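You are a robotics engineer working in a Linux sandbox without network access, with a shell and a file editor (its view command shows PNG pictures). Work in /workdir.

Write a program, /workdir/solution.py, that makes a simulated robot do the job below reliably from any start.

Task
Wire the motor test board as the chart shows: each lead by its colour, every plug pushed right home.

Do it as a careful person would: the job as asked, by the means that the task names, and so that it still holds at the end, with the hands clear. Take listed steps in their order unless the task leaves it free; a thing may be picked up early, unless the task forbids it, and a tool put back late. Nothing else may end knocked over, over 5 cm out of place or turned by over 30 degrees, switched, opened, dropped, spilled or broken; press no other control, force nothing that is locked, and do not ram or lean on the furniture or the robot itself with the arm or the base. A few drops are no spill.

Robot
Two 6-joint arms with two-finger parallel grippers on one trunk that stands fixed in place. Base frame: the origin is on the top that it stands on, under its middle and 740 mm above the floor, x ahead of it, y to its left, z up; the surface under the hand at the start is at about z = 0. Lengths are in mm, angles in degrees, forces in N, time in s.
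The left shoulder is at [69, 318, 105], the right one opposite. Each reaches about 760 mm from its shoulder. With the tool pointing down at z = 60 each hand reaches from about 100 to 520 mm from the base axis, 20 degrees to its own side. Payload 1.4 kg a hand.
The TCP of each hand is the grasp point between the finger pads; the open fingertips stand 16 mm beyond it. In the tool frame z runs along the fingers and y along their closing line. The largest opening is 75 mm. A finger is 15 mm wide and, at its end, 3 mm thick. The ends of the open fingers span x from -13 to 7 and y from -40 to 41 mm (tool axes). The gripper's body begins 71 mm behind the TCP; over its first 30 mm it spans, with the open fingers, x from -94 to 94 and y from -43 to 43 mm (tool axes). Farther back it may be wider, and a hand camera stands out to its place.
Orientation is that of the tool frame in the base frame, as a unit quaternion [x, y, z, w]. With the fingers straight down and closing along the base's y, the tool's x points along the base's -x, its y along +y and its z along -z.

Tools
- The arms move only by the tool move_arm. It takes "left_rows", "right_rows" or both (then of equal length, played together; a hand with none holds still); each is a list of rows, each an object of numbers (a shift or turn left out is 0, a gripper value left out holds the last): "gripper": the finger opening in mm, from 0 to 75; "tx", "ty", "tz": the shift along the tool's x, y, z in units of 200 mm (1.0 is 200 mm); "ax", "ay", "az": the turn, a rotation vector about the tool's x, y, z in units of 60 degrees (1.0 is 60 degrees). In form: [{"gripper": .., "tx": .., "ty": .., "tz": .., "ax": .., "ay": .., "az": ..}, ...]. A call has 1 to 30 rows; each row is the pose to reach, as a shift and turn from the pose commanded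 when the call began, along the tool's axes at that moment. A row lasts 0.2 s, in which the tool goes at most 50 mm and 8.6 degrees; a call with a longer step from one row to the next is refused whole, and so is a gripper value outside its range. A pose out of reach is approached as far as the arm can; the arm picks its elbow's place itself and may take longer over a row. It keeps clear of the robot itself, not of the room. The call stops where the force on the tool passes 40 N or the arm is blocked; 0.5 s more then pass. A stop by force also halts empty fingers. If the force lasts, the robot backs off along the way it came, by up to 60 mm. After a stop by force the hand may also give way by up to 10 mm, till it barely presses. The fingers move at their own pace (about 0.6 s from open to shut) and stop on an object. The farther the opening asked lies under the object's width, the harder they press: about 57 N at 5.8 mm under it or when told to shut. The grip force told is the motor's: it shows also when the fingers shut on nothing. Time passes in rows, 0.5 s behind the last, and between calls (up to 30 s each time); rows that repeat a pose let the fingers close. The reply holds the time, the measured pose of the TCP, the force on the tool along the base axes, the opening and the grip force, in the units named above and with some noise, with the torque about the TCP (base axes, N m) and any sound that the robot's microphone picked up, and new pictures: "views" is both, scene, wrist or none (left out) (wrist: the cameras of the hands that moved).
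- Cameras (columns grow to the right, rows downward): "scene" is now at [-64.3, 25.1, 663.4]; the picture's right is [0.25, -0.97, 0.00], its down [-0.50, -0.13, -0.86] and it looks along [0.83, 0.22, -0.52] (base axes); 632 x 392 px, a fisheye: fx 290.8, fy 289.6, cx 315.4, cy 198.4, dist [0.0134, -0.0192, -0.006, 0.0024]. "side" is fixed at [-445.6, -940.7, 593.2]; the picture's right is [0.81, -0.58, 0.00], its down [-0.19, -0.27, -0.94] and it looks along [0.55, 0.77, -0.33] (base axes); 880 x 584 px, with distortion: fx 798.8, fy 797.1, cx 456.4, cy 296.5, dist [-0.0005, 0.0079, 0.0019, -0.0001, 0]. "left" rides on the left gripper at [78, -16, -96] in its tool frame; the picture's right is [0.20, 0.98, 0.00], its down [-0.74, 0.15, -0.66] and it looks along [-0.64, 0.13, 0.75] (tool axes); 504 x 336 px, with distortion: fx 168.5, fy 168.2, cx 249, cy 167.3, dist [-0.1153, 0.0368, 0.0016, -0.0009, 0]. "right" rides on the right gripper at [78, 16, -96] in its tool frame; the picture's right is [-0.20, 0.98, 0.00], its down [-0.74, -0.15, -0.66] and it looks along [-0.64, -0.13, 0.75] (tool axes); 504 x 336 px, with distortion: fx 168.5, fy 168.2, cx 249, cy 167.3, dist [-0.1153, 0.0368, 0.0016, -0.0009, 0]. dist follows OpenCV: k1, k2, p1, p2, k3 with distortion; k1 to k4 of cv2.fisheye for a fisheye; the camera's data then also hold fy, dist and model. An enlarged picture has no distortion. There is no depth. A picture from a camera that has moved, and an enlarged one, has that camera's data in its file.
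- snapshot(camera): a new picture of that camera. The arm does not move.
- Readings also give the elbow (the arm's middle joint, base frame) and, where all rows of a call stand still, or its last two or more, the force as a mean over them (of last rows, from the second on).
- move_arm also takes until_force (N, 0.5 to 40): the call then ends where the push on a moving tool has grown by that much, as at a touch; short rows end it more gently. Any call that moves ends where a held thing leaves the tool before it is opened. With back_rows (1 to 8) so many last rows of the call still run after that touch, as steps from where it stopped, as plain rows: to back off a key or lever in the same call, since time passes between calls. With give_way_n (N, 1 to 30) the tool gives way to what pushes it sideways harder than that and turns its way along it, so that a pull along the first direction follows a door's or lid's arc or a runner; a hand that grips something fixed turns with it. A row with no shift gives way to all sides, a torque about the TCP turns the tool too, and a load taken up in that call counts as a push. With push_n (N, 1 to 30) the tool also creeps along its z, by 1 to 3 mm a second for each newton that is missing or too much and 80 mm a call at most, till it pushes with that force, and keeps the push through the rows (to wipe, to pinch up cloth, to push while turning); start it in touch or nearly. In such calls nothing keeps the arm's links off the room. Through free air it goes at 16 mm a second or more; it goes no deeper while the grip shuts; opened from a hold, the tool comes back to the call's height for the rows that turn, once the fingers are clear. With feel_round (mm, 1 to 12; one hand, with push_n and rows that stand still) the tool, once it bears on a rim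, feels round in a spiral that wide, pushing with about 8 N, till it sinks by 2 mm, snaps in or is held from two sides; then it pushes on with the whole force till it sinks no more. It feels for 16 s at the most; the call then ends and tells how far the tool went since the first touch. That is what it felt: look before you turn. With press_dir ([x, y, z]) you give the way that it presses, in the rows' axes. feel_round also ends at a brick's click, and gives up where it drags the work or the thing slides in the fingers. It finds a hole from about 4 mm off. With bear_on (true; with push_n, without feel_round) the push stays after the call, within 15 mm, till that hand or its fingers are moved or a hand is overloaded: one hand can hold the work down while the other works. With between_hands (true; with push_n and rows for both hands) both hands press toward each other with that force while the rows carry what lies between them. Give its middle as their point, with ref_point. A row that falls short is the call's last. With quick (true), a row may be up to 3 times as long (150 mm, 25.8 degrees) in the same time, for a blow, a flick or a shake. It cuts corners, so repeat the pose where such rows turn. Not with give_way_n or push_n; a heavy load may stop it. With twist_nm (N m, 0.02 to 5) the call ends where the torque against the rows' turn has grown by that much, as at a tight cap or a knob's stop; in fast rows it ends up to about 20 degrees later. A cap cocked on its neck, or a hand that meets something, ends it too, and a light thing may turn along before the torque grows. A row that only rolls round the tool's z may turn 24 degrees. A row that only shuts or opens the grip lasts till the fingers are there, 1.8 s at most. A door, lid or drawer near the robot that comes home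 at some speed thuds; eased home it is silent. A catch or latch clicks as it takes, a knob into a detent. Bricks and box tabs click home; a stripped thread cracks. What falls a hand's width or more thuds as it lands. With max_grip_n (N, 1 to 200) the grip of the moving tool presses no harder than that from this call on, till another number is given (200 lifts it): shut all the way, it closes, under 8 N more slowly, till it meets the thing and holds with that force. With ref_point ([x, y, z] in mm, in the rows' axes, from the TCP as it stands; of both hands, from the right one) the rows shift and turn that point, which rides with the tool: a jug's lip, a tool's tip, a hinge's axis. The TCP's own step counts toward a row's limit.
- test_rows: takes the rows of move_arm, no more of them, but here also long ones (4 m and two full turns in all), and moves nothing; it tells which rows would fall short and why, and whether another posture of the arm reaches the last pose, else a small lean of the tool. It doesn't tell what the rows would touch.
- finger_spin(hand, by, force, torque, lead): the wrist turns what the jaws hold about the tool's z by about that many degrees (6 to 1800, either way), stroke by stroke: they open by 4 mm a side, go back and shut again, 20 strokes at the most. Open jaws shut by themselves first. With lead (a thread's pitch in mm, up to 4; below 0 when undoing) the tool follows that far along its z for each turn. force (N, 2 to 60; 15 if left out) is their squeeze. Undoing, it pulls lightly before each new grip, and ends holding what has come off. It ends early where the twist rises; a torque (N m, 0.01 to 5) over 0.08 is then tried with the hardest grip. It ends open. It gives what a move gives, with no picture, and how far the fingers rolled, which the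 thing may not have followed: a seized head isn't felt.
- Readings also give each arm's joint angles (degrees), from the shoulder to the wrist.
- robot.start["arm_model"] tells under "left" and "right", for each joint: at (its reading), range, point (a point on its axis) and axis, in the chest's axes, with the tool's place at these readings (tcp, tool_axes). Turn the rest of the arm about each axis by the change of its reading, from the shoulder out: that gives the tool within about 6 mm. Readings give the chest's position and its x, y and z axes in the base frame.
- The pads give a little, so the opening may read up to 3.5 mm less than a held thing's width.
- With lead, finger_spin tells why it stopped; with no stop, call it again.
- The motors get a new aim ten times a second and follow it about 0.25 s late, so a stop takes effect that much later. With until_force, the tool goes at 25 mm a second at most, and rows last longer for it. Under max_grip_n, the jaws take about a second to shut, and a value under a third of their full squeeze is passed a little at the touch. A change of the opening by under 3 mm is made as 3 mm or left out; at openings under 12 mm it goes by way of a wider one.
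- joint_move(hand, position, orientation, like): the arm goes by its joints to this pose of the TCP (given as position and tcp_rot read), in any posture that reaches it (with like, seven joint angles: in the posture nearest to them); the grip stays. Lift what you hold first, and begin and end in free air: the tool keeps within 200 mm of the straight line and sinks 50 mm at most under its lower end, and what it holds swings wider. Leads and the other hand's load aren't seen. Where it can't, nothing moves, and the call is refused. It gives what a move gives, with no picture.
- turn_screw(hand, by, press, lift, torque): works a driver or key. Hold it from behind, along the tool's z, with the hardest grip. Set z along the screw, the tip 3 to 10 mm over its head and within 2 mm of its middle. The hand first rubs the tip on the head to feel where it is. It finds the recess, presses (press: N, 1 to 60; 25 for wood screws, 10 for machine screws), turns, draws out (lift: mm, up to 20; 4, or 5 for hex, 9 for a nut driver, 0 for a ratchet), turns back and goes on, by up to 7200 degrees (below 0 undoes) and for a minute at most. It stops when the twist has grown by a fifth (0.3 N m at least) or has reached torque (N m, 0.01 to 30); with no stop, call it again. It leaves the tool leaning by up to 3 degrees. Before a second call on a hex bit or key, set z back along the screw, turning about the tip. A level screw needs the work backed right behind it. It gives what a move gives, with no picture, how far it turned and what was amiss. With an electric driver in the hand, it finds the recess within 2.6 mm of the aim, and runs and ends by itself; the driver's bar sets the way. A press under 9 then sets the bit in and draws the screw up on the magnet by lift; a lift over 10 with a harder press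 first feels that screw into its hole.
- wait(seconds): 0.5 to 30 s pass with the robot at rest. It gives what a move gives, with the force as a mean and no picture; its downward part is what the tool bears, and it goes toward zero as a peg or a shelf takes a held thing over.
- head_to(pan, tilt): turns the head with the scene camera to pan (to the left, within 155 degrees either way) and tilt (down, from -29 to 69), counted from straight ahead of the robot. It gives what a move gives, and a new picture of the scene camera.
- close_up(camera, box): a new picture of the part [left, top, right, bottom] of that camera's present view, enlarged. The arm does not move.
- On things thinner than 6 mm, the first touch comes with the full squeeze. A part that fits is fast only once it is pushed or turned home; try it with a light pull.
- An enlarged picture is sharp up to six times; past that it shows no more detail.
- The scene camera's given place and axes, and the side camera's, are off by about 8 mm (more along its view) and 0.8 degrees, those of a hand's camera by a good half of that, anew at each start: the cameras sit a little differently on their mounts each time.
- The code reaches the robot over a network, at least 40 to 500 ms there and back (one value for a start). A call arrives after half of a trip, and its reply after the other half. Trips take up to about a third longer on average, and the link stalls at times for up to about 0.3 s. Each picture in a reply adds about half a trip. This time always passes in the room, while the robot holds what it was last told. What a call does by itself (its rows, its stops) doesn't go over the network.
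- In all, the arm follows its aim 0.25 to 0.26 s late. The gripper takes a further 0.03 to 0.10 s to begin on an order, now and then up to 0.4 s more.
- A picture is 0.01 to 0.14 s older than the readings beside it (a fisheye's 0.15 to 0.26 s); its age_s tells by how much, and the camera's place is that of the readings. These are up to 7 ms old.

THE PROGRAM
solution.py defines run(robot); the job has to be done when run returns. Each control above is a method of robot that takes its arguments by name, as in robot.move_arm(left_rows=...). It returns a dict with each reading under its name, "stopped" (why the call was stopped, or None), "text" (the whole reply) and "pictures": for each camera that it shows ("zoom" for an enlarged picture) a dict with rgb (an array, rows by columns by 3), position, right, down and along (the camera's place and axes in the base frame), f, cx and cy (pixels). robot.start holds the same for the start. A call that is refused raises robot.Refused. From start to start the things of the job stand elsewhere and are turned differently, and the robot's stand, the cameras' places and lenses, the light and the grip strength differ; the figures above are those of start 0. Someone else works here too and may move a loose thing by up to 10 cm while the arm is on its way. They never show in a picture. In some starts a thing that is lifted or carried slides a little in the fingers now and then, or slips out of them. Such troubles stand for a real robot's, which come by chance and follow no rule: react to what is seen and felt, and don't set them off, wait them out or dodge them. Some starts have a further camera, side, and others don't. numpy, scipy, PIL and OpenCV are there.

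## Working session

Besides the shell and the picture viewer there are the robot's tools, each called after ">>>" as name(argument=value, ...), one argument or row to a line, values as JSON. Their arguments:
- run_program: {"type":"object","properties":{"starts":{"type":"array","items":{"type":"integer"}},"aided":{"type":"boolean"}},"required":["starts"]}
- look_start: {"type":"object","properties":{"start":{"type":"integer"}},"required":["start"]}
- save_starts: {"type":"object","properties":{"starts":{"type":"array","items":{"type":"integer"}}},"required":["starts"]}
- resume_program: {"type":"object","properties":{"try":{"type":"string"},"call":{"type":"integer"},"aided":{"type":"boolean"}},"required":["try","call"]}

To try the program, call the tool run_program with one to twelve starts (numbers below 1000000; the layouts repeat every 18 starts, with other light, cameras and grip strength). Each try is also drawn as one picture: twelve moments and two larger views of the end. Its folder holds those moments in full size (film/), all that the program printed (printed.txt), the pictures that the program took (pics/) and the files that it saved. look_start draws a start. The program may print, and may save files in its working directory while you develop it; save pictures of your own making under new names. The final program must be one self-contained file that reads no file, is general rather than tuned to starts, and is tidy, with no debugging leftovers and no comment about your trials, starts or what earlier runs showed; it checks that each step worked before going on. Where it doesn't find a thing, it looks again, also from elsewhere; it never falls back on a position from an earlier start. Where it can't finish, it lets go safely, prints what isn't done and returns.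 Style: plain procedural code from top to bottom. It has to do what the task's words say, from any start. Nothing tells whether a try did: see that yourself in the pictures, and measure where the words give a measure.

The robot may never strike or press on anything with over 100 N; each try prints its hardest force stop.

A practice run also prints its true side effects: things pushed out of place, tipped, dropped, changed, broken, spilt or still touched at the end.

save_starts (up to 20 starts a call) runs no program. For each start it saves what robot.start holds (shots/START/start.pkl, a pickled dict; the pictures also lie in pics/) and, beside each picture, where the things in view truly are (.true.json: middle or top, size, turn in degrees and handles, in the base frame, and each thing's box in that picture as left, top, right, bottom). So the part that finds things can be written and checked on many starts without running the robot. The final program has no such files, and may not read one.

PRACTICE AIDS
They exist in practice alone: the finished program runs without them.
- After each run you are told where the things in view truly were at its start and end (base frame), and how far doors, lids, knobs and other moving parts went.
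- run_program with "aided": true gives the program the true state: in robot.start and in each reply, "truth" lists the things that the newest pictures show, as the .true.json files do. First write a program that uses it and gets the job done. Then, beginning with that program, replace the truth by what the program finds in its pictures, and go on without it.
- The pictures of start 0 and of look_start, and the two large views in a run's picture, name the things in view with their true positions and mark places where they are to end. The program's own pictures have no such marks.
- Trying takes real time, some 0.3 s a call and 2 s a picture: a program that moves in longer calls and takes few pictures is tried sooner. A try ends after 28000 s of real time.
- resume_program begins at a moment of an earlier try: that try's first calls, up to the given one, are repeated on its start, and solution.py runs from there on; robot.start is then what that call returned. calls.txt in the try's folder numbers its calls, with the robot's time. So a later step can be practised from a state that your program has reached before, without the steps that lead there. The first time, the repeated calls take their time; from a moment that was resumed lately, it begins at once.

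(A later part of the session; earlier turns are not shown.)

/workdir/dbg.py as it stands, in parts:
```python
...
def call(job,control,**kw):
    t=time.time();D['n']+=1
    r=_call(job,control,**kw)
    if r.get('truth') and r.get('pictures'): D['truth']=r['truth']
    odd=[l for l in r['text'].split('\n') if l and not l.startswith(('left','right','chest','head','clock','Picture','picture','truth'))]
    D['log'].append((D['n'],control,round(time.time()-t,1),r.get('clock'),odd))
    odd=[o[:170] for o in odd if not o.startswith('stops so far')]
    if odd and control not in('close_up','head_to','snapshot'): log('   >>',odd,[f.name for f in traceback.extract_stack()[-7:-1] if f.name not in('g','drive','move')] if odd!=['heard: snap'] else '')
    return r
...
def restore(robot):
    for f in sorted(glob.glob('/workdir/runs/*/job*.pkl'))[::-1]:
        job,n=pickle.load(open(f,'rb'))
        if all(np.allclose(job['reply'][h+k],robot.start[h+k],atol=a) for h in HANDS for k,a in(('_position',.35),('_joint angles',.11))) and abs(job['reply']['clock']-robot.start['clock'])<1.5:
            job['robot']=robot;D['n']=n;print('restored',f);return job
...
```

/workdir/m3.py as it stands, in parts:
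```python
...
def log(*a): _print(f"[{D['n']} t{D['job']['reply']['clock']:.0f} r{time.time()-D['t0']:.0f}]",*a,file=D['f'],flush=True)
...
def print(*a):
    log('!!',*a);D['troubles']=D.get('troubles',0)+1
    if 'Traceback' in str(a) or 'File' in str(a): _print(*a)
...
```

>>> run_program(
  starts=[0,2,6,9],
  aided=true,
)

```text
start 0: the program ran to its end; ended at 685 s after 511 calls; force stops 0; side effects: none; picture: runs/026_start0/film.png
truly, at the start (base frame, mm): red lead middle [134.0, 759.0, 3.0]; red plug middle [107.0, 679.0, 6.0], turned -5.0 degrees; red plug middle [149.0, 676.0, 6.0], turned 176.0 degrees; black lead middle [316.0, 774.0, 3.0]; black plug middle [285.0, 695.0, 6.0], turned -7.0 degrees; black plug middle [327.0, 690.0, 6.0], turned 174.0 degrees; blue lead middle [493.0, 672.0, 3.0]; blue plug middle [467.0, 592.0, 6.0], turned -4.0 degrees; blue plug middle [509.0, 589.0, 6.0], turned 177.0 degrees; yellow lead middle [424.0, 684.0, 3.0]; yellow plug middle [394.0, 605.0, 6.0], turned -8.0 degrees; yellow plug middle [435.0, 600.0, 6.0], turned 174.0 degrees; green lead middle [449.0, -236.0, 3.0]; green plug middle [414.0, -159.0, 6.0], turned -170.0 degrees; green plug middle [455.0, -152.0, 6.0], turned 10.0 degrees; white lead middle [531.0, -347.0, 3.0]
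truly, at the end (base frame, mm): red lead middle [134.0, 759.0, 3.0]; red plug middle [107.0, 679.0, 6.0], turned -5.0 degrees; red plug middle [149.0, 676.0, 6.0], turned 176.0 degrees; black lead middle [316.0, 774.0, 3.0]; black plug middle [285.0, 695.0, 6.0], turned -7.0 degrees; black plug middle [327.0, 690.0, 6.0], turned 174.0 degrees; blue lead middle [489.0, 351.0, 48.0]; blue plug middle [433.0, 397.0, 6.0], turned 111.0 degrees; blue plug middle [435.0, 318.0, 44.0], turned 159.0 degrees; yellow lead middle [430.0, 266.0, 78.0]; yellow plug middle [362.0, 232.0, 44.0], turned 145.0 degrees; yellow plug middle [436.0, 242.0, 44.0], turned -167.0 degrees; green lead middle [415.0, 129.0, 81.0]; green plug middle [362.0, 176.0, 44.0], turned 0.0 degrees; green plug middle [436.0, 166.0, 44.0], turned -41.0 degrees; white lead middle [531.0, -347.0, 3.0]
5 seated 3 troubles 1213 s

start 2: the program ran to its end; ended at 701 s after 487 calls; force stops 0; side effects: none; picture: runs/026_start2/film.png
truly, at the start (base frame, mm): red lead middle [209.0, 579.0, 3.0]; red plug middle [214.0, 494.0, 6.0], turned 17.0 degrees; red plug middle [254.0, 507.0, 6.0], turned -162.0 degrees; black lead middle [293.0, 634.0, 3.0]; black plug middle [293.0, 549.0, 6.0], turned 14.0 degrees; black plug middle [333.0, 560.0, 6.0], turned -165.0 degrees; blue lead middle [470.0, 516.0, 3.0]; blue plug middle [445.0, 435.0, 6.0], turned -3.0 degrees; blue plug middle [487.0, 433.0, 6.0], turned 178.0 degrees; yellow lead middle [586.0, 600.0, 3.0]; yellow plug middle [531.0, 535.0, 6.0], turned -27.0 degrees; yellow plug middle [569.0, 517.0, 6.0], turned 154.0 degrees; green lead middle [472.0, -463.0, 3.0]; green plug middle [425.0, -393.0, 6.0], turned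 -160.0 degrees; green plug middle [465.0, -379.0, 6.0], turned 19.0 degrees; white lead middle [625.0, -414.0, 3.0]
truly, at the end (base frame, mm): red lead middle [209.0, 579.0, 3.0]; red plug middle [214.0, 494.0, 6.0], turned 17.0 degrees; red plug middle [254.0, 507.0, 6.0], turned -162.0 degrees; black lead middle [293.0, 634.0, 3.0]; black plug middle [293.0, 549.0, 6.0], turned 14.0 degrees; black plug middle [333.0, 560.0, 6.0], turned -165.0 degrees; blue lead middle [470.0, 516.0, 3.0]; blue plug middle [445.0, 435.0, 6.0], turned -3.0 degrees; blue plug middle [487.0, 433.0, 6.0], turned 178.0 degrees; yellow lead middle [440.0, 138.0, 49.0]; yellow plug middle [373.0, 240.0, 10.0], turned 62.0 degrees; yellow plug middle [436.0, 76.0, 44.0], turned -54.0 degrees; green lead middle [472.0, -463.0, 3.0]; green plug middle [425.0, -393.0, 6.0], turned -160.0 degrees; green plug middle [465.0, -379.0, 6.0], turned 19.0 degrees; white lead middle [625.0, -414.0, 3.0]
1 seated 4 troubles 844 s

start 6: the program ran to its end; ended at 546 s after 346 calls; force stops 0; side effects: none; picture: runs/026_start6/film.png
truly, at the start (base frame, mm): red lead middle [220.0, 514.0, 3.0]; red plug middle [183.0, 438.0, 6.0], turned -13.0 degrees; red plug middle [224.0, 430.0, 6.0], turned 168.0 degrees; black lead middle [384.0, 409.0, 3.0]; black plug middle [357.0, 329.0, 6.0], turned -5.0 degrees; black plug middle [399.0, 325.0, 6.0], turned 176.0 degrees; blue lead middle [464.0, 413.0, 3.0]; blue plug middle [458.0, 338.0, 6.0], turned -7.0 degrees; blue plug middle [500.0, 333.0, 6.0], turned 173.0 degrees; yellow lead middle [485.0, 550.0, 3.0]; yellow plug middle [451.0, 473.0, 6.0], turned 97.0 degrees; yellow plug middle [493.0, 466.0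, 6.0], turned 172.0 degrees; green lead middle [435.0, -514.0, 3.0]; green plug middle [408.0, -434.0, 6.0], turned -175.0 degrees; green plug middle [450.0, -430.0, 6.0], turned 4.0 degrees; white lead middle [602.0, -539.0, 3.0]
truly, at the end (base frame, mm): red lead middle [220.0, 514.0, 3.0]; red plug middle [183.0, 438.0, 6.0], turned -13.0 degrees; red plug middle [224.0, 430.0, 6.0], turned 168.0 degrees; black lead middle [384.0, 409.0, 3.0]; black plug middle [357.0, 329.0, 6.0], turned -5.0 degrees; black plug middle [399.0, 325.0, 6.0], turned 176.0 degrees; blue lead middle [465.0, 413.0, 3.0]; blue plug middle [458.0, 338.0, 6.0], turned -7.0 degrees; blue plug middle [500.0, 333.0, 6.0], turned 172.0 degrees; yellow lead middle [449.0, 9.0, 59.0]; yellow plug middle [438.0, -25.0, 44.0], turned 118.0 degrees; yellow plug middle [390.0, -31.0, 21.0], turned -9.0 degrees; green lead middle [435.0, -514.0, 3.0]; green plug middle [408.0, -434.0, 6.0], turned -175.0 degrees; green plug middle [450.0, -430.0, 6.0], turned 4.0 degrees; white lead middle [602.0, -539.0, 3.0]
1 seated 4 troubles 656 s

start 9: the program ran to its end; ended at 671 s after 472 calls; force stops 0; side effects: none; picture: runs/026_start9/film.png
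truly, at the start (base frame, mm): red lead middle [155.0, 516.0, 3.0]; red plug middle [153.0, 432.0, 6.0], turned 12.0 degrees; red plug middle [194.0, 441.0, 6.0], turned -167.0 degrees; black lead middle [312.0, 469.0, 3.0]; black plug middle [271.0, 395.0, 6.0], turned -15.0 degrees; black plug middle [312.0, 385.0, 6.0], turned 166.0 degrees; blue lead middle [490.0, 428.0, 3.0]; blue plug middle [466.0, 347.0, 6.0], turned -3.0 degrees; blue plug middle [508.0, 345.0, 6.0], turned 178.0 degrees; yellow lead middle [505.0, 489.0, 4.0]; yellow plug middle [482.0, 407.0, 6.0], turned -7.0 degrees; yellow plug middle [523.0, 406.0, 6.0], turned -2.0 degrees; green lead middle [454.0, -535.0, 3.0]; green plug middle [434.0, -453.0, 6.0], turned -180.0 degrees; green plug middle [476.0, -453.0, 6.0], turned -1.0 degrees; white lead middle [568.0, -617.0, 3.0]
truly, at the end (base frame, mm): red lead middle [155.0, 516.0, 3.0]; red plug middle [153.0, 432.0, 6.0], turned 12.0 degrees; red plug middle [194.0, 441.0, 6.0], turned -167.0 degrees; black lead middle [312.0, 469.0, 3.0]; black plug middle [271.0, 395.0, 6.0], turned -15.0 degrees; black plug middle [312.0, 385.0, 6.0], turned 166.0 degrees; blue lead middle [451.0, 73.0, 67.0]; blue plug middle [458.0, 100.0, 44.0], turned 145.0 degrees; blue plug middle [384.0, 65.0, 44.0], turned 167.0 degrees; yellow lead middle [443.0, 44.0, 63.0]; yellow plug middle [457.0, 24.0, 44.0], turned 168.0 degrees; yellow plug middle [383.0, 15.0, 44.0], turned -19.0 degrees; green lead middle [444.0, -72.0, 63.0]; green plug middle [456.0, -52.0, 44.0], turned 12.0 degrees; green plug middle [382.0, -41.0, 44.0], turned -110.0 degrees; white lead middle [455.0, -151.0, 61.0]
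7 seated 1 troubles 1209 s
```

```bash
cd /workdir && cat > sm.py <<'E'
# compact summary of runs: python3 sm.py 026
import sys,glob,re
for d in sorted(glob.glob('/workdir/runs/'+sys.argv[1]+'*')):
    out=[];cur=''
    for l in open(d+'/log.txt'):
        m=re.match(r'\[(\d+) t\d+ r\d+\] (.*)',l)
        if not m: continue
        n,t=m.groups();t=t.strip()
        if t.startswith('cal'): cur+=t[:9]
        elif t.startswith('=='): out.append(cur);cur=f"{n} {t.split()[1][:3]}>{t.split(chr(39))[1][:6]}:"
        elif t.startswith('picked'): cur+=' '+t.split()[1][0]+t.split()[-2]
        elif t.startswith('put'): cur+=' put'
        elif t.startswith('swung'): cur+=' sw'
        elif t.startswith('held'): a=re.search(r'\] (\S+) exp',t).group(1);cur+=f' {float(a):.0f}'
        elif t.startswith('touch'): cur=cur[:cur.rfind(' ')]+' T'
        elif t.startswith('down'): cur+='d'
        elif t.startswith('push'): cur+=f" OK{-float(re.search(r'(\S+?) *\]',t).group(1)):.1f}" if 'True' in t else 'p'
        elif t.startswith('!!'): cur+=f' !!{n} '+t.split(':',1)[-1].replace('the ','')[:70]
        elif t.startswith('>>') and "['heard: snap']" not in t: cur+=f' >>{n} '+re.sub(r'; the commanded.*?one|\(the readings.*?\)','',t[3:])[:150]
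        elif t.startswith('anchor') and int(n)>10: cur+=' anchor'
    print('##',d.split('/')[-1]);print(' | '.join(out+[cur]))
E
python3 sm.py 026
```

```text
## 026_start0
cal 0.45  | 60 yel>B: anchor l93 90 sw 22 Td OK8.5 | 122 yel>2: l121 put | 139 yel>2: l77 66 sw 26 Td OK8.9 | 186 gre>C: r65 put | 209 gre>C: l65 63 sw 16 Td OK8.8 | 257 gre>3: l99 put | 275 gre>3: l78 66 sw 32 sw 29 Td OK8.4 | 337 blu>A: !!353  fingers did not close on plug alone | 357 blu>A: l98 93 sw 94 sw 93 sw 93 sw 91 sw !!440  plug does not swing put | 447 blu>A: l65 64 sw 24 Td OK8.4 | 494 blu>1: !!504  fingers did not close on plug alone | 508 blu>1:
## 026_start2
cal 0.53  | 70 yel>B: anchor l106 put | 88 yel>B: l60 61 sw 26 Td OK8.3 | 140 yel>2: !!220  no loose yellow plug is in sight | 224 yel>2: !!305  no loose yellow plug is in sight | 309 yel>2: !!392  no loose yellow plug is in sight | 396 yel>2: !!479  no loose yellow plug is in sight | 483 yel>2:
## 026_start6
cal 0.49  | 71 yel>B: l85 83 sw 23 Td OK8.9 | 121 yel>2: l94 81 >>147 ['stopped in row 1 (left hand): the held thing left the tool'] ['next_plug', 'stand_up', 'swing', 'set_grip'] anchor !!148  stopped in row 1 (left hand): held thing left tool; commanded pose is | 152 yel>2: !!212  no loose yellow plug is in sight | 216 yel>2: !!275  no loose yellow plug is in sight | 279 yel>2: !!338  no loose yellow plug is in sight | 342 yel>2:
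## 026_start9
cal 0.62  | 71 yel>B: l78 74 sw 26 Td OK8.4 | 118 yel>2: l90 84 sw 26 Td OK8.6 | 164 gre>C: r71 67 sw 26 Tddd OK8.0 | 231 gre>3: r98 90 sw 31 Td OK8.4 | 275 blu>A: l64 62 sw 26 Td OK8.7 | 320 blu>1: l85 79 sw 22 Td OK8.8 | 365 whi>D: r-69 put | 395 whi>D: r65 65 sw 23 Td OK8.4 | 439 whi>4: r86 86 >>464 ['stopped in row 1 (right hand): the held thing left the tool'] ['stand_up', 'swing', 'press_on'] anchor !!465  stopped in row 1 (right hand): held thing left tool; commanded pose i | 469 whi>4:
```

```bash
cd /workdir && wc -l src/*.py && cat src/p1_head.py src/p2_arm.py
```

```text
  136 src/p1_head.py
  207 src/p2_arm.py
  341 src/p3_cam.py
  313 src/p4_see.py
  405 src/p5_job.py
  105 src/p9_run.py
 1507 total
"""Wire the motor test board as its chart shows.

The robot finds the board, reads the chart and calibrates its arms and cameras
on the sockets. Then, plug by plug, it picks the plug off the table, swings it
upright between the fingers against the side of a block, aims the pin with the
hand's camera and pushes until the plug snaps home.

Lengths are in mm and angles in degrees. A pose is (position, rotation matrix).
A plug is (middle, unit vector toward its pin). All state lives in the dict `job`.
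"""
import contextlib
import itertools
import re

import cv2
import numpy as np
from scipy import ndimage
from scipy.optimize import least_squares
from scipy.spatial.transform import Rotation

# The board, in its own frame: origin under POWER, x toward the motors.
SOCKETS = {
    "A": (116, 114), "B": (116, 38), "C": (116, -38), "D": (116, -114),
    "1": (42, 78), "2": (42, 28), "3": (42, -28), "4": (42, -78), "POWER": (0, 0),
    "BATTERY": (-72, 90), "FUSE IN": (-72, -40), "FUSE OUT": (-72, -108),
}
PATTERN = np.array(list(SOCKETS.values()), float)
TOP = 30.0
# Boxes are (x from, x to, y from, y to, height).
PLATE = (-123, 177, -180, 180, 12)
BLOCKS = [(-25, 59, -104, 104, TOP), (-104, -56, 60, 140, TOP), (-104, -56, -138, -14, TOP)]
MOTORS = [box for y in (114, 38, -38, -114)
          for box in ((90, 166, y - 28, y + 28, TOP), (135, 165, y - 22, y + 20, 50))]
DRIVER_GREEN = np.array([0.83, 1.0, 0.79])
# The chart draws the board to scale; these are its sheet's corners in that drawing.
SHEET = np.array([[213, 210], [213, -210], [-126, -210], [-126, 210]], float)

# A plug's outline: distance from its middle toward the pin, and radius there.
PLUG_ALONG = np.array([-22.5, -13.5, -13.4, -11.0, 13.5, 13.6, 22.5])
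PLUG_RADIUS = np.array([2.5, 3.5, 4.5, 5.9, 5.9, 2.75, 2.75])
PIN_END, SHOULDER, HEEL, BODY_RADIUS, PIN_RADIUS = 22.5, 13.5, -11.0, 5.9, 2.75
SWING_ARM = PIN_END - PIN_RADIUS - HEEL
HANG_OUT, HANG_DOWN = 55.0, 215.0  # where a lead's other end hangs from the hand that holds one plug
CARRY_HEIGHT = 330.0
HUES = {"red": 2, "yellow": 47, "green": 135, "blue": 222}
COLOURS = [*HUES, "white", "black"]

# The arms.
HANDS = ("left", "right")
ARM_BASE = {"left": np.array([60.0, 300, 105]), "right": np.array([60.0, -300, 105])}
MIRROR = {"left": -1, "right": 1}
SHOULDER_OUT, UPPER_ARM, FOREARM, WRIST, ELBOW_BEND = 20.0, 264.0, 252.25, 74.0, 13.76
WRIST_TO_TCP = np.array([44.0, 0, 166.3])
JOINT_MIN = np.array([-148.0, -88, 37, -88, 2, -118])
JOINT_MAX = np.array([173.0, 118, 175, 88, 178, 118])
JOINT_STEP = np.array([5.0, 5, 6, 7, 7, 7])
STIFFNESS = np.radians([80, 80, 80, 12, 12, 12])  # N m per degree
FRICTION = np.array([0.25, 0.65, 0.7, 0.6, 0.5, 0.35])  # degrees that a joint trails its command
SAG = np.array([0, 0.07, 0.07, 0.5, 1.0, 0])  # degrees per N m that the readings miss
LINK_MASS = np.array([1.47, 0.98, 0.47, 0.4, 0.7])
NEAREST = 205.0  # a raised hand keeps this far from its arm's base
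UP = np.array([0.0, 0, 1])
PAD = np.array([-1.0, 0, 10])  # where the fingers press on a plug, in the tool's frame
GRIP_AT = -5.5  # where along a plug they take it
LIGHT_GRIP = 1.5  # N; lets a plug swing between the pads
HELD_ANGLE = 20.0  # held at this angle to the fingers, a plug points about straight away from the wrist


class Trouble(Exception):
    """A step did not work; the text says how."""


# ---------------------------------------------------------------- geometry

def unit(v):
    v = np.asarray(v, float)
    return v / np.maximum(np.linalg.norm(v, axis=-1, keepdims=True), 1e-9)


def length(v):
    return np.linalg.norm(v, axis=-1)


def turn(vector):
    """Rotation matrix of a rotation vector in degrees."""
    return cv2.Rodrigues(np.radians(np.asarray(vector, float)))[0]


def turn_between(first, second):
    """Rotation vector, in the first frame's axes, that takes it to the second."""
    return np.degrees(cv2.Rodrigues(first.T @ second)[0].ravel())


def heading(v):
    return np.degrees(np.arctan2(v[1], v[0]))


def direction(azimuth, elevation=0.0):
    a, e = np.broadcast_arrays(np.radians(azimuth), np.radians(elevation))
    return np.stack([np.cos(a) * np.cos(e), np.sin(a) * np.cos(e), np.sin(e)], -1)


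def wrap(angle):
    return (angle + 180) % 360 - 180


def at_height(points, z):
    xy = np.asarray(points, float)[..., :2]
    return np.concatenate([xy, np.full_like(xy[..., :1], z)], -1)


def circle(count):
    return direction(np.arange(count) * 360 / count)[:, :2]


def ramp(value, zero, one):
    return np.clip((value - zero) / (one - zero), 0, 1)


def tool_rotation(azimuth, tilt):
    """Fingers down, swung by tilt toward azimuth; the camera is on the opposite side."""
    return turn([0, 0, azimuth]) @ turn([0, 180 - tilt, 0])


def from_board(board, points):
    return np.asarray(points, float) @ turn([0, 0, board[2]]).T + at_height(board, 0)


def to_board(board, points):
    return (np.asarray(points, float) - at_height(board, 0)) @ turn([0, 0, board[2]])


def socket_place(board, name):
    return from_board(board, at_height(SOCKETS[name], TOP))


# ---------------------------------------------------------------- arm model

def chain(hand, joints):
    """Each joint's axis and a point on it, and the tool's pose."""
    mirror = MIRROR[hand]
    swing = turn([0, 0, mirror * joints[0]])
    pitches = np.cumsum(joints[1:4]) - [0, ELBOW_BEND, 0]
    points = [ARM_BASE[hand], ARM_BASE[hand] + SHOULDER_OUT * swing[:, 0]]
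    for link, pitch in zip((UPPER_ARM, FOREARM, WRIST), np.radians(pitches)):
        points.append(points[-1] + link * (np.sin(pitch) * swing[:, 0] + np.cos(pitch) * UP))
    wrist = swing @ turn([0, pitches[2], 0])
    tool = wrist @ turn([mirror * (joints[4] - 90), 0, 0]) @ turn([0, 0, mirror * joints[5]])
    axes = [mirror * UP, *[swing[:, 1]] * 3, mirror * wrist[:, 0], mirror * tool[:, 2]]
    return np.array(axes), np.array(points + points[-1:]), (points[-1] + tool @ WRIST_TO_TCP, tool)


def pose_of(hand, joints):
    return chain(hand, joints)[2]


def joints_of(hand, pose):
    """Inverse of pose_of; beyond the arm's reach the elbow comes out straight."""
    mirror = MIRROR[hand]
    wrist = pose[0] - pose[1] @ WRIST_TO_TCP - ARM_BASE[hand]
    tool = turn([0, 0, -heading(wrist)]) @ pose[1]
    pitch = np.arctan2(tool[0, 2], tool[2, 2]) % (2 * np.pi)
    out = np.hypot(wrist[0], wrist[1]) - SHOULDER_OUT - WRIST * np.sin(pitch)
    rise = wrist[2] - WRIST * np.cos(pitch)
    cosine = (out ** 2 + rise ** 2 - UPPER_ARM ** 2 - FOREARM ** 2) / (2 * UPPER_ARM * FOREARM)
    elbow = np.arccos(min(1.0, max(-1.0, cosine)))
    shoulder = np.arctan2(out, rise) - np.arctan2(FOREARM * np.sin(elbow), UPPER_ARM + FOREARM * np.cos(elbow))
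    joints = [mirror * np.arctan2(wrist[1], wrist[0]), shoulder, elbow, pitch - shoulder - elbow,
              mirror * np.arctan2(-tool[1, 2], np.hypot(tool[1, 0], tool[1, 1])),
              mirror * np.arctan2(tool[1, 0], tool[1, 1])]
    return np.degrees(joints) + [0, 0, ELBOW_BEND, -ELBOW_BEND, 90, 0]


def levers(hand, joints, point):
    """How far a point that rides with the tool moves per radian of each joint (6 by 3)."""
    axes, pivots, _ = chain(hand, joints)
    return np.cross(axes, point - pivots)


def droop(hand, joints):
    """How far the arm's weight bends each joint beyond its reading."""
    axes, pivots, (_, tool) = chain(hand, joints)
    centres = np.vstack([(pivots[1:5] + pivots[2:6]) / 2, pivots[5] + tool @ [10, 0, 80]])
    moments = np.array([LINK_MASS[max(j - 1, 0):] @ (centres[max(j - 1, 0):] - pivots[j]) for j in range(6)])
    return SAG * 9.81e-3 * (axes[:, 1] * moments[:, 0] - axes[:, 0] * moments[:, 1])


def read_pose(job, hand):
    reply = job["reply"]
    return np.array(reply[hand + "_position"], float), Rotation.from_quat(reply[hand + "_tcp_rot"]).as_matrix()


def read_joints(job, hand):
    return joints_of(hand, read_pose(job, hand))


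def true_pose(job, hand, joints=None):
    """Where the tool really is when the motors stand at these angles (default: now)."""
    joints = read_joints(job, hand) if joints is None else joints
    position, rotation = pose_of(hand, joints + job["offset"][hand] + droop(hand, joints))
    return position + job["shift"][hand], rotation


def motor_angles(job, hand, pose):
    joints = joints_of(hand, (pose[0] - job["shift"][hand], pose[1]))
    return joints - job["offset"][hand] - droop(hand, joints)


def slack(job, hand, pose):
    """Degrees left to the nearest joint limit at a pose; below 0 it is out of reach."""
    joints = joints_of(hand, (pose[0] - job["shift"][hand], pose[1]))
    motors = joints - job["offset"][hand]
    return min((motors - JOINT_MIN).min(), (JOINT_MAX - motors).min(), joints[2] - JOINT_MIN[2])


# ---------------------------------------------------------------- moving

def call(job, control, **arguments):
    try:
        reply = getattr(job["robot"], control)(**arguments)
    except job["robot"].Refused as refusal:
        raise Trouble(f"{control} was refused: {refusal}") from None
    if "left_position" in reply:
        job["reply"] = reply
    for line in reply["text"].splitlines():
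        if line.startswith("heard"):
            job["sounds"] += re.findall("snap|pop", line)
    return reply


def anchor(job, hand):
    """Command the arm by its joints to stay where it is; afterwards the command is known exactly."""
    joints = job["command"][hand] = read_joints(job, hand)
    position, rotation = pose_of(hand, joints)
    with contextlib.suppress(Trouble):
        call(job, "joint_move", hand=hand, position=position.tolist(),
             orientation=Rotation.from_matrix(rotation).as_quat().tolist(), like=np.insert(joints, 2, 0).tolist())


def settle(job, hand):
    """Let the arm come to rest in free air and see that it stands where it was told to."""
    call(job, "wait", seconds=0.5)
    if (np.abs(job["command"][hand] - read_joints(job, hand)) > 1.5 * FRICTION + 0.5).any():
        anchor(job, hand)


def drive(job, hand, aims, step=40.0, grip=None, **options):
    """Command a list of motor angles in turn, in rows of at most step mm."""
    path = [job["command"][hand]]
    for aim in aims:
        aim = np.clip(aim, JOINT_MIN - [0, 0, 5, 0, 0, 0], JOINT_MAX)
        for count in itertools.count(1):
            between = np.linspace(path[-1], aim, count + 1)
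            poses = [pose_of(hand, joints) for joints in between]
            if all(length(b[0] - a[0]) <= step and length(turn_between(a[1], b[1])) <= 8.3
                   for a, b in zip(poses, poses[1:])):
                break
        path += list(between[1:])
    for first in range(1, len(path), 30):
        origin, axes = pose_of(hand, path[first - 1])
        rows = []
        for joints in path[first:first + 30]:
            position, rotation = pose_of(hand, joints)
            values = np.r_[(position - origin) @ axes / 200, turn_between(axes, rotation) / 60]
            rows.append(dict(zip(("tx", "ty", "tz", "ax", "ay", "az"), values.tolist())))
            job["command"][hand] = joints
        if grip is not None:
            rows[0]["gripper"] = float(grip)
        reply = call(job, "move_arm", **{hand + "_rows": rows}, **options)
        if reply["stopped"]:
            anchor(job, hand)
            raise Trouble(reply["stopped"])


def move(job, hand, poses, **options):
    """Take the real tool through poses, leading each joint by what its friction holds back."""
    last, aims = read_joints(job, hand), []
    for pose in poses:
        joints = motor_angles(job, hand, pose)
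        aims.append(joints + FRICTION * np.clip((joints - last) / 0.15, -1, 1))
        last = joints
    drive(job, hand, aims, **options)


def line(start, end, step=25.0):
    """Poses along the straight way from one pose (left out) to another."""
    spin = turn_between(start[1], end[1])
    count = int(max(length(end[0] - start[0]) / step, length(spin) / 7)) + 1
    return [(start[0] + part * (end[0] - start[0]), start[1] @ turn(part * spin))
            for part in np.arange(1, count + 1) / count]


def slide(job, hand, pose, step=25.0, **options):
    move(job, hand, line(true_pose(job, hand), pose, step), **options)


def press_on(job, hand, pose):
    """Step toward a pose against a resistance, keeping up the load that each joint bears already."""
    joints, aim = read_joints(job, hand), motor_angles(job, hand, pose)
    lead = job["command"][hand] - joints
    load = lead - np.clip(lead, -FRICTION, FRICTION)
    drive(job, hand, [aim + load + FRICTION * np.clip((aim - joints) / 0.15, -1, 1)], step=12)


def tool_point(pose, point):
    return pose[0] + pose[1] @ point


def pushing(hand, joints, point, force):
    """The command that makes a point of the tool push with a force while the motors stand at these angles."""
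    return joints + levers(hand, joints, tool_point(pose_of(hand, joints), point)) @ force / 1000 / STIFFNESS


def come_down(job, hand, point, target, tolerance, beyond):
    """Aim a point of the tool at a target with the wrist, then lower it there from the shoulder."""
    for tries_left in range(7, -1, -1):
        joints, command = read_joints(job, hand), job["command"][hand].copy()
        arms = np.radians(levers(hand, joints, tool_point(pose_of(hand, joints), point))[[1, 3, 4]])
        change = np.linalg.solve(arms.T, target - tool_point(true_pose(job, hand), point))
        misses = np.abs(change[1:]) * length(arms[1:])
        if misses.max() < tolerance or not tries_left:
            break
        for joint, angle, miss in zip((3, 4), change[1:], misses):
            if miss >= tolerance:
                lead = max(FRICTION[joint], np.sign(angle) * (command[joint] - joints[joint]))
                command[joint] = joints[joint] + angle + np.sign(angle) * lead
        drive(job, hand, [command])
    command[1] = joints[1] + change[0] + FRICTION[1] + beyond / length(arms[0])
    drive(job, hand, [command], step=8)


def relax(job, hand):
    drive(job, hand, [read_joints(job, hand)])


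def set_grip(job, hand, opening, force=200):
    drive(job, hand, [job["command"][hand]], grip=opening, max_grip_n=force)


def opening(job, hand):
    return job["reply"][hand + "_opening"]
```

```bash
cd /workdir && cat src/p3_cam.py
```

```text
# ---------------------------------------------------------------- cameras

def as_view(picture):
    """A picture with its pinhole model: place, axes (as columns) and lens matrix."""
    return {"rgb": picture["rgb"], "place": np.array(picture["position"], float),
            "axes": np.array([picture["right"], picture["down"], picture["along"]], float).T,
            "lens": np.array([[picture["f"], 0, picture["cx"]],
                              [0, picture.get("fy", picture["f"]), picture["cy"]], [0, 0, 1.0]])}


def to_pixel(view, points):
    seen = (np.asarray(points, float) - view["place"]) @ (view["axes"] @ view["lens"].T)
    return seen[..., :2] / np.maximum(seen[..., 2:], 1e-3)


def sight(view, pixels):
    return unit(at_height(pixels, 1) @ np.linalg.inv(view["axes"] @ view["lens"].T))


def on_level(view, pixels, z):
    rays = sight(view, pixels)
    return view["place"] + rays * (z - view["place"][2]) / np.minimum(rays[..., 2:], -1e-3)


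def in_picture(view, points, border=0):
    pixels = to_pixel(view, points)
    return ((pixels >= border) & (pixels < np.array(view["rgb"].shape[1::-1]) - border)).all(-1)


def sample(image, pixels):
    """Interpolated image values at any array of pixels."""
    count = pixels.size // 2
    grid = np.zeros((count // 1024 + 1, 1024, 2), np.float32)
    grid.reshape(-1, 2)[:count] = np.clip(pixels.reshape(-1, 2), -9, 9999)
    values = cv2.remap(image, grid, None, cv2.INTER_LINEAR, borderMode=cv2.BORDER_REPLICATE)
    return values.reshape(grid.size // 2, -1)[:count].reshape(pixels.shape[:-1] + image.shape[2:])


def level_grid(low, high, step, z):
    xs, ys = np.arange(low[0], high[0], step), np.arange(low[1], high[1], step)
    return at_height(np.stack(np.meshgrid(xs, ys, indexing="ij"), -1), z)


def remounted(view, error):
    """The view of a camera that sits off its given place by a shift and a turn in its own axes."""
    return dict(view, place=view["place"] + view["axes"] @ error[:3], axes=view["axes"] @ turn(error[3:]))


def in_frame(view, pose):
    return dict(view, place=(view["place"] - pose[0]) @ pose[1], axes=pose[1].T @ view["axes"])


def out_of_frame(view, pose):
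    return dict(view, place=pose[0] + pose[1] @ view["place"], axes=pose[1] @ view["axes"])


def close_up(job, camera, rays):
    """An enlarged picture that takes in the rays (in the camera's axes)."""
    whole = job["whole"][camera]
    size = np.array(whole["rgb"].shape[1::-1], float)
    rays = unit(rays)
    rays[:, 2] = np.maximum(rays[:, 2], 0.4)
    lens = (np.zeros(3), np.zeros(3), as_view(whole)["lens"], np.array(whole["dist"], float))
    project = cv2.fisheye.projectPoints if whole.get("model") == "fisheye" else cv2.projectPoints
    pixels = project(rays[None], *lens)[0].reshape(-1, 2)
    shape = np.ones(2) if camera == "scene" else size / size[0]
    half = shape * np.clip((np.ptp(pixels, axis=0) / shape).max(), size[0] / 6, (size / shape).min()) / 2
    middle = np.clip((pixels.min(0) + pixels.max(0)) / 2, half, size - half)
    box = np.round(np.r_[middle - half, middle + half]).astype(int).tolist()
    view = as_view(call(job, "close_up", camera=camera, box=box)["pictures"]["zoom"])
    view["rgb"] = (view["rgb"] * job["balance"][camera]).astype(np.float32)
    return remounted(view, job["mount"][camera])


def ball(middle, radius):
    return middle + radius * np.vstack([np.eye(3), -np.eye(3)])


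def look_from_head(job, target, radius):
    """Turn the head to a place and take an enlarged picture of its surroundings."""
    way = target - job["eye"]
    tilt = np.degrees(np.arctan2(-way[2], length(way[:2])))
    reply = call(job, "head_to", pan=float(heading(way)), tilt=float(min(tilt, 68)))
    whole = remounted(as_view(reply["pictures"]["scene"]), job["mount"]["scene"])
    middle = (target - whole["place"]) @ whole["axes"]
    return close_up(job, "scene", ball(middle, radius))


def hand_camera(job, hand, pose):
    """The hand's camera, without a new picture, if the tool stood at a pose."""
    return out_of_frame(remounted(job["camera"][hand], job["mount"][hand]), pose)


def look_from_hand(job, hand, points):
    """An enlarged picture from a hand's camera that takes in the points."""
    pose = true_pose(job, hand)
    camera = hand_camera(job, hand, pose)
    view = close_up(job, hand, (points - camera["place"]) @ camera["axes"])
    return dict(view, place=camera["place"], axes=camera["axes"])


# ---------------------------------------------------------------- sockets

def find_discs(view, low, high):
    """Places at the sockets' height that look like a small disc on a plain ground."""
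    step = 0.8
    grid = level_grid(low, high, step, TOP)
    image = cv2.GaussianBlur(sample(np.log(view["rgb"] + 12), to_pixel(view, grid)), (0, 0), 0.5)

    def shifted(way):
        return cv2.warpAffine(image, np.c_[np.eye(2), -way / step], image.shape[1::-1])

    def gap(first, second):
        return cv2.transform(cv2.absdiff(first, second), np.ones((1, 3)) / 3)

    contrast, uneven, last = np.inf, 0, shifted(5 * circle(12)[-1])
    for way in circle(12):
        outside = shifted(5 * way)
        contrast = np.minimum(contrast, np.maximum(gap(outside, shifted(1.8 * way)), gap(outside, shifted(2.9 * way))))
        uneven, last = uneven + gap(outside, last) / 12, outside
    score = (contrast - uneven) * in_picture(view, grid, 4)
    peaks = (score == ndimage.maximum_filter(score, 11)) & (score > 0.04)
    return grid[peaks][np.argsort(-score[peaks])[:40]]


def disc_middle(view, guess):
    """The middle of a socket's rim near a guess, or None if no such rim shows."""
    image = cv2.GaussianBlur(view["rgb"], (0, 0), 0.6)
    ways, radii = at_height(circle(32), 0), np.arange(1.5, 5.6, 0.1)
    middle = guess
    for _ in range(3):
        rings = sample(image, to_pixel(view, middle + radii[:, None, None] * ways))
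        gap = np.abs(rings - np.median(rings[-8:], 0)).mean(-1)
        rim = radii[::-1][np.argmax(gap[::-1] > 0.35 * gap[:-10].max(0), 0)]
        fit = least_squares(lambda c: rim - c[2] - ways[:, :2] @ c[:2], [0, 0, np.median(rim)],
                            loss="cauchy", f_scale=0.15)
        middle = middle + at_height(fit.x, 0)
    return middle if 2.8 < fit.x[2] < 4.7 and np.mean(np.abs(fit.fun) < 0.3) > 0.7 else None


def socket_near(view, guess):
    """The middle of a socket, even a half hidden one, near a guess in a close picture; and how clear it is."""
    image = cv2.GaussianBlur(np.log(view["rgb"] + 15), (0, 0), 0.9)
    ways = at_height(circle(24), 0)

    def score(shifts):
        rings = at_height(shifts, 0)[:, None, None] + np.array([2.8, 3.6, 4.4])[:, None, None] * ways
        hole, rim, block = np.moveaxis(sample(image, to_pixel(view, guess + rings)), 1, 0)
        steps = np.array([length(hole - rim), length(rim - block)])
        return np.sqrt((steps / (steps + 0.4)).prod(0)).mean(1) - 0.001 * length(shifts) ** 2

    grid = level_grid((-9, -9), (9, 9), 0.3, 0).reshape(-1, 3)[:, :2]
    shift, clearness = best_of(score, grid[score(grid).argmax()], [0.15, 0.15], 3, 50)
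    return guess + at_height(shift, 0), clearness


def match_pattern(discs, near=None):
    """How many discs the socket pattern explains at best, the board's pose then, and where it puts the sockets."""
    seen, model = discs[:, :2] @ [1, 1j], PATTERN @ [1, 1j]
    i, j = np.nonzero(~np.eye(len(seen), dtype=bool))
    best = (0, None, None)
    for a, b in itertools.combinations(range(len(model)), 2):
        spin = (seen[i] - seen[j]) / (model[a] - model[b])
        shift = seen[i] - spin * model[a]
        likely = (np.abs(np.abs(spin) - 1) < 0.15) & (np.abs(np.angle(spin, deg=True)) < 60)
        if near is not None:
            likely &= (np.abs(shift - near[:2] @ [1, 1j]) < 60) & (np.abs(np.angle(spin, deg=True) - near[2]) < 14)
        if likely.any():
            spin, shift = spin[likely], shift[likely]
            placed = spin[:, None] * model + shift[:, None]
            fits = np.maximum(0, 1 - (np.abs(placed[..., None] - seen).min(2) / 5) ** 2).sum(1)
            k = fits.argmax()
            if fits[k] > best[0]:
                best = (fits[k], np.array([shift[k].real, shift[k].imag, np.angle(spin[k], deg=True)]),
                        at_height(np.c_[placed[k].real, placed[k].imag], TOP))
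    return best


def find_sockets(view, near):
    """The pixel of each socket that a roughly known camera shows of a roughly known board."""
    pixels = to_pixel(view, find_discs(view, near[:2] - [170, 210], near[:2] + [220, 210]))
    trials = []
    for pitch, roll in itertools.product((0, -4, 4), repeat=2):
        leaning = dict(view, axes=turn([roll, pitch, 0]) @ view["axes"])
        middle = at_height(near, TOP)
        leaning["place"] = view["place"] + middle - on_level(leaning, to_pixel(view, middle), TOP)
        trials.append((*match_pattern(on_level(leaning, pixels, TOP), near), leaning))
    fit, _, places, leaning = max(trials, key=lambda trial: trial[0])
    found, discs = {}, on_level(leaning, pixels, TOP)
    for name, place in zip(SOCKETS, places if fit > 4.5 else []):
        misses = length(discs - place)
        middle = disc_middle(leaning, discs[misses.argmin()]) if misses.min() < 7 else None
        if middle is not None:
            found[name] = to_pixel(leaning, middle)
    return found


def find_board(job):
    """Set the board's rough pose from the head's pictures."""
    for target in ([350, 80, 0], [350, 350, 0], [350, -250, 0], [550, 80, 0]):
        target = np.array(target, float)
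        view = look_from_head(job, target, 380)
        fit, board, _ = match_pattern(find_discs(view, target - [260, 400, 0], target + [260, 400, 0]))
        if fit > 7:
            job["board"] = board
            job["balance"]["scene"] *= white_balance([(view, find_sockets(view, board), None)])
            return
    raise Trouble("the board is not in sight")


# ---------------------------------------------------------------- calibration

def fingertips(gap):
    """The points of the fingertips, in the tool's frame, that stand out most in its camera's picture."""
    return np.array([[6.3, side * (gap / 2 + 1.7), 15.5] for side in (-1, 1)])


def tip_pixels(view, gap):
    """Where the two dark, narrow fingertips end in a picture."""
    light = cv2.GaussianBlur(np.log(view["rgb"][..., 1] + 15), (0, 0), 0.7)
    across, ahead = np.meshgrid(np.arange(-22, 22, 0.1), np.arange(-22, 22, 0.1))
    places, patches, scores = [], [], []
    for tip in fingertips(gap):
        forward = unit(np.cross([0, 1, 0], tip - view["place"]))
        places.append(tip + across[..., None] * [0, 1, 0] + ahead[..., None] * forward * np.sign(forward[2]))
        patches.append(sample(light, to_pixel(view, places[-1])))
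        inside, outside = ([np.roll(patches[-1], (-on, -aside), (0, 1)) for aside, on in probes] for probes in (
            ((0, -8), (0, -20), (0, -35)), ((0, 10), (-25, 5), (25, 5), (-42, -15), (42, -15))))
        scores.append(np.sort(outside, 0)[:2].mean(0) - np.max(inside, 0))
    # A camera that sits off its place shifts both tips alike.
    both = sum(ndimage.maximum_filter(score, 31) for score in scores) * (np.hypot(across, ahead) < 18)
    common = np.hypot(across - across.flat[both.argmax()], ahead - ahead.flat[both.argmax()]) < 3
    pixels = []
    for place, patch, score in zip(places, patches, scores):
        row, column = np.unravel_index((score * common).argmax(), score.shape)
        row += np.diff(patch[row - 12:row + 13, column]).argmax() - 12
        steps = np.diff(patch[row - 6, column - 32:column + 33])
        pixels.append(to_pixel(view, place[row, column + (steps[:32].argmin() + steps[32:].argmax() - 31) // 2]))
    return np.array(pixels)


def find_fingertips(job, hand):
    """Show the fingers against the bright driver block: (view in the tool's frame, opening, pixels of the tips)."""
    middle = from_board(job["board"], [17, 0, TOP])
    azimuth, views = heading(middle - ARM_BASE[hand]), []
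    poses = [(middle + 36 * UP - (12 + tilt) * direction(azimuth), tool_rotation(azimuth, tilt))
             for tilt in (0, 10, 20, 30, 38)]
    position, rotation = next((pose for pose in poses if slack(job, hand, pose) > 4), poses[-1])
    travel(job, hand, (position + 15 * UP, rotation), 100, grip=50)
    for aside in (-7, 7):
        slide(job, hand, (position + aside * direction(azimuth + 60), rotation))
        pose = true_pose(job, hand)
        views.append(in_frame(look_from_hand(job, hand, pose[0] + fingertips(105) @ pose[1].T), pose))
    view = dict(views[0], rgb=np.maximum(views[0]["rgb"], views[1]["rgb"]))
    return view, opening(job, hand), tip_pixels(view, opening(job, hand))


def calibration_poses(job, hand, count):
    """Poses with a good view of the sockets, as unlike each other as can be."""
    sockets = from_board(job["board"], at_height(PATTERN, TOP))
    poses = []
    for azimuth, tilt, z, back in itertools.product(range(-150, 151, 25), (0, 15, 30), (110, 170), (20, 70, 120)):
        pose = (at_height(sockets.mean(0), z) - back * direction(azimuth), tool_rotation(azimuth, tilt))
        rays = unit(sockets - hand_camera(job, hand, pose)["place"])
        x, y, z = (rays @ pose[1]).T
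        seen = (rays[:, 2] < -0.5) & (x < 0) & (-x < 0.65 * z) & (np.abs(y) < z)
        if seen.sum() >= 8 and slack(job, hand, pose) > 3 and clear(job, hand, pose, 75, 25):
            poses.append(pose)
    if not poses:
        return []
    angles = np.array([joints_of(hand, pose) for pose in poses]) * [1, 1, 1, 1, 1.5, 0.6]
    chosen = [int(length(angles - angles.mean(0)).argmax())]
    while len(chosen) < min(count, len(poses)):
        chosen.append(int(length(angles[:, None] - angles[chosen]).min(1).argmax()))
    return [poses[k] for k in sorted(chosen, key=lambda k: angles[k, 5])]


def white_balance(sightings):
    """Channel gains that give the driver block its known green around its sockets."""
    colours = [np.median(sample(view["rgb"], to_pixel(view, on_level(view, found[name], TOP)
                                                      + at_height(7 * circle(16), 0))), 0)
               for view, found, _ in sightings for name in found if name in ("1", "2", "3", "4", "POWER")]
    gains = DRIVER_GREEN / np.median(unit(colours), 0)
    return gains / gains.mean()


def solve_calibration(job, sightings, tips):
    """Fit the board's pose, the cameras' mounts and the joints' offsets to all that was seen."""
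    spread = np.r_[30, 30, 4, [8] * 3, [0.7] * 3, ([4] * 3 + [0.45] * 3) * 2,
                   [0.5, 0.8, 1.2, 2.5, 2.5, 2.5] * 2, [10, 10, 5] * 2]
    rough = job["board"]

    def misfit(guess):
        values = guess * spread
        job["board"] = rough + values[:3]
        job["mount"] = dict(zip(("scene",) + HANDS, values[3:21].reshape(3, 6)))
        job["offset"] = dict(zip(HANDS, values[21:33].reshape(2, 6)))
        job["shift"] = dict(zip(HANDS, values[33:].reshape(2, 3)))
        errors = [guess]
        for camera, seen in sightings.items():
            for view, found, joints in seen:
                if camera == "scene":
                    model = remounted(view, job["mount"][camera])
                else:
                    model = dict(hand_camera(job, camera, true_pose(job, camera, joints)), lens=view["lens"])
                places = from_board(job["board"], at_height([SOCKETS[name] for name in found], TOP))
                angles = (to_pixel(model, places) - list(found.values())) / view["lens"][0, 0]
                errors.append(angles.ravel() / (0.0005 if camera == "scene" else 0.004))
        for hand, (view, gap, pixels) in tips.items():
            angles = (to_pixel(remounted(view, job["mount"][hand]), fingertips(gap)) - pixels) / view["lens"][0, 0]
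            errors.append(angles.ravel() / 0.001)
        return np.concatenate(errors)

    fit = least_squares(misfit, np.zeros(len(spread)), loss="soft_l1", f_scale=2.5)
    return np.sqrt(np.mean(misfit(fit.x) ** 2))


def calibrate(job):
    """Look at the sockets with every camera and learn how the readings differ from the truth."""
    view = look_from_head(job, from_board(job["board"], [20, 0, TOP]), 190)
    sightings = {"scene": [(view, find_sockets(view, job["board"]), None)]}
    tips = {}
    for hand in HANDS:
        sightings[hand] = []
        for pose in calibration_poses(job, hand, 6):
            travel(job, hand, pose, grip=75)
            settle(job, hand)
            view = look_from_hand(job, hand, from_board(job["board"], at_height(PATTERN * 1.15, TOP)))
            found = find_sockets(view, job["board"])
            if len(found) >= 5:
                sightings[hand].append((view, found, read_joints(job, hand)))
        if len(sightings[hand]) < 2:
            raise Trouble(f"the {hand} hand's camera does not show the sockets")
        job["balance"][hand] *= white_balance(sightings[hand])
        tips[hand] = find_fingertips(job, hand)
        park(job, hand)
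    if solve_calibration(job, sightings, tips) > 1.5:
        solve_calibration(job, sightings, {})
        raise Trouble("the cameras do not agree on where the board is")
```

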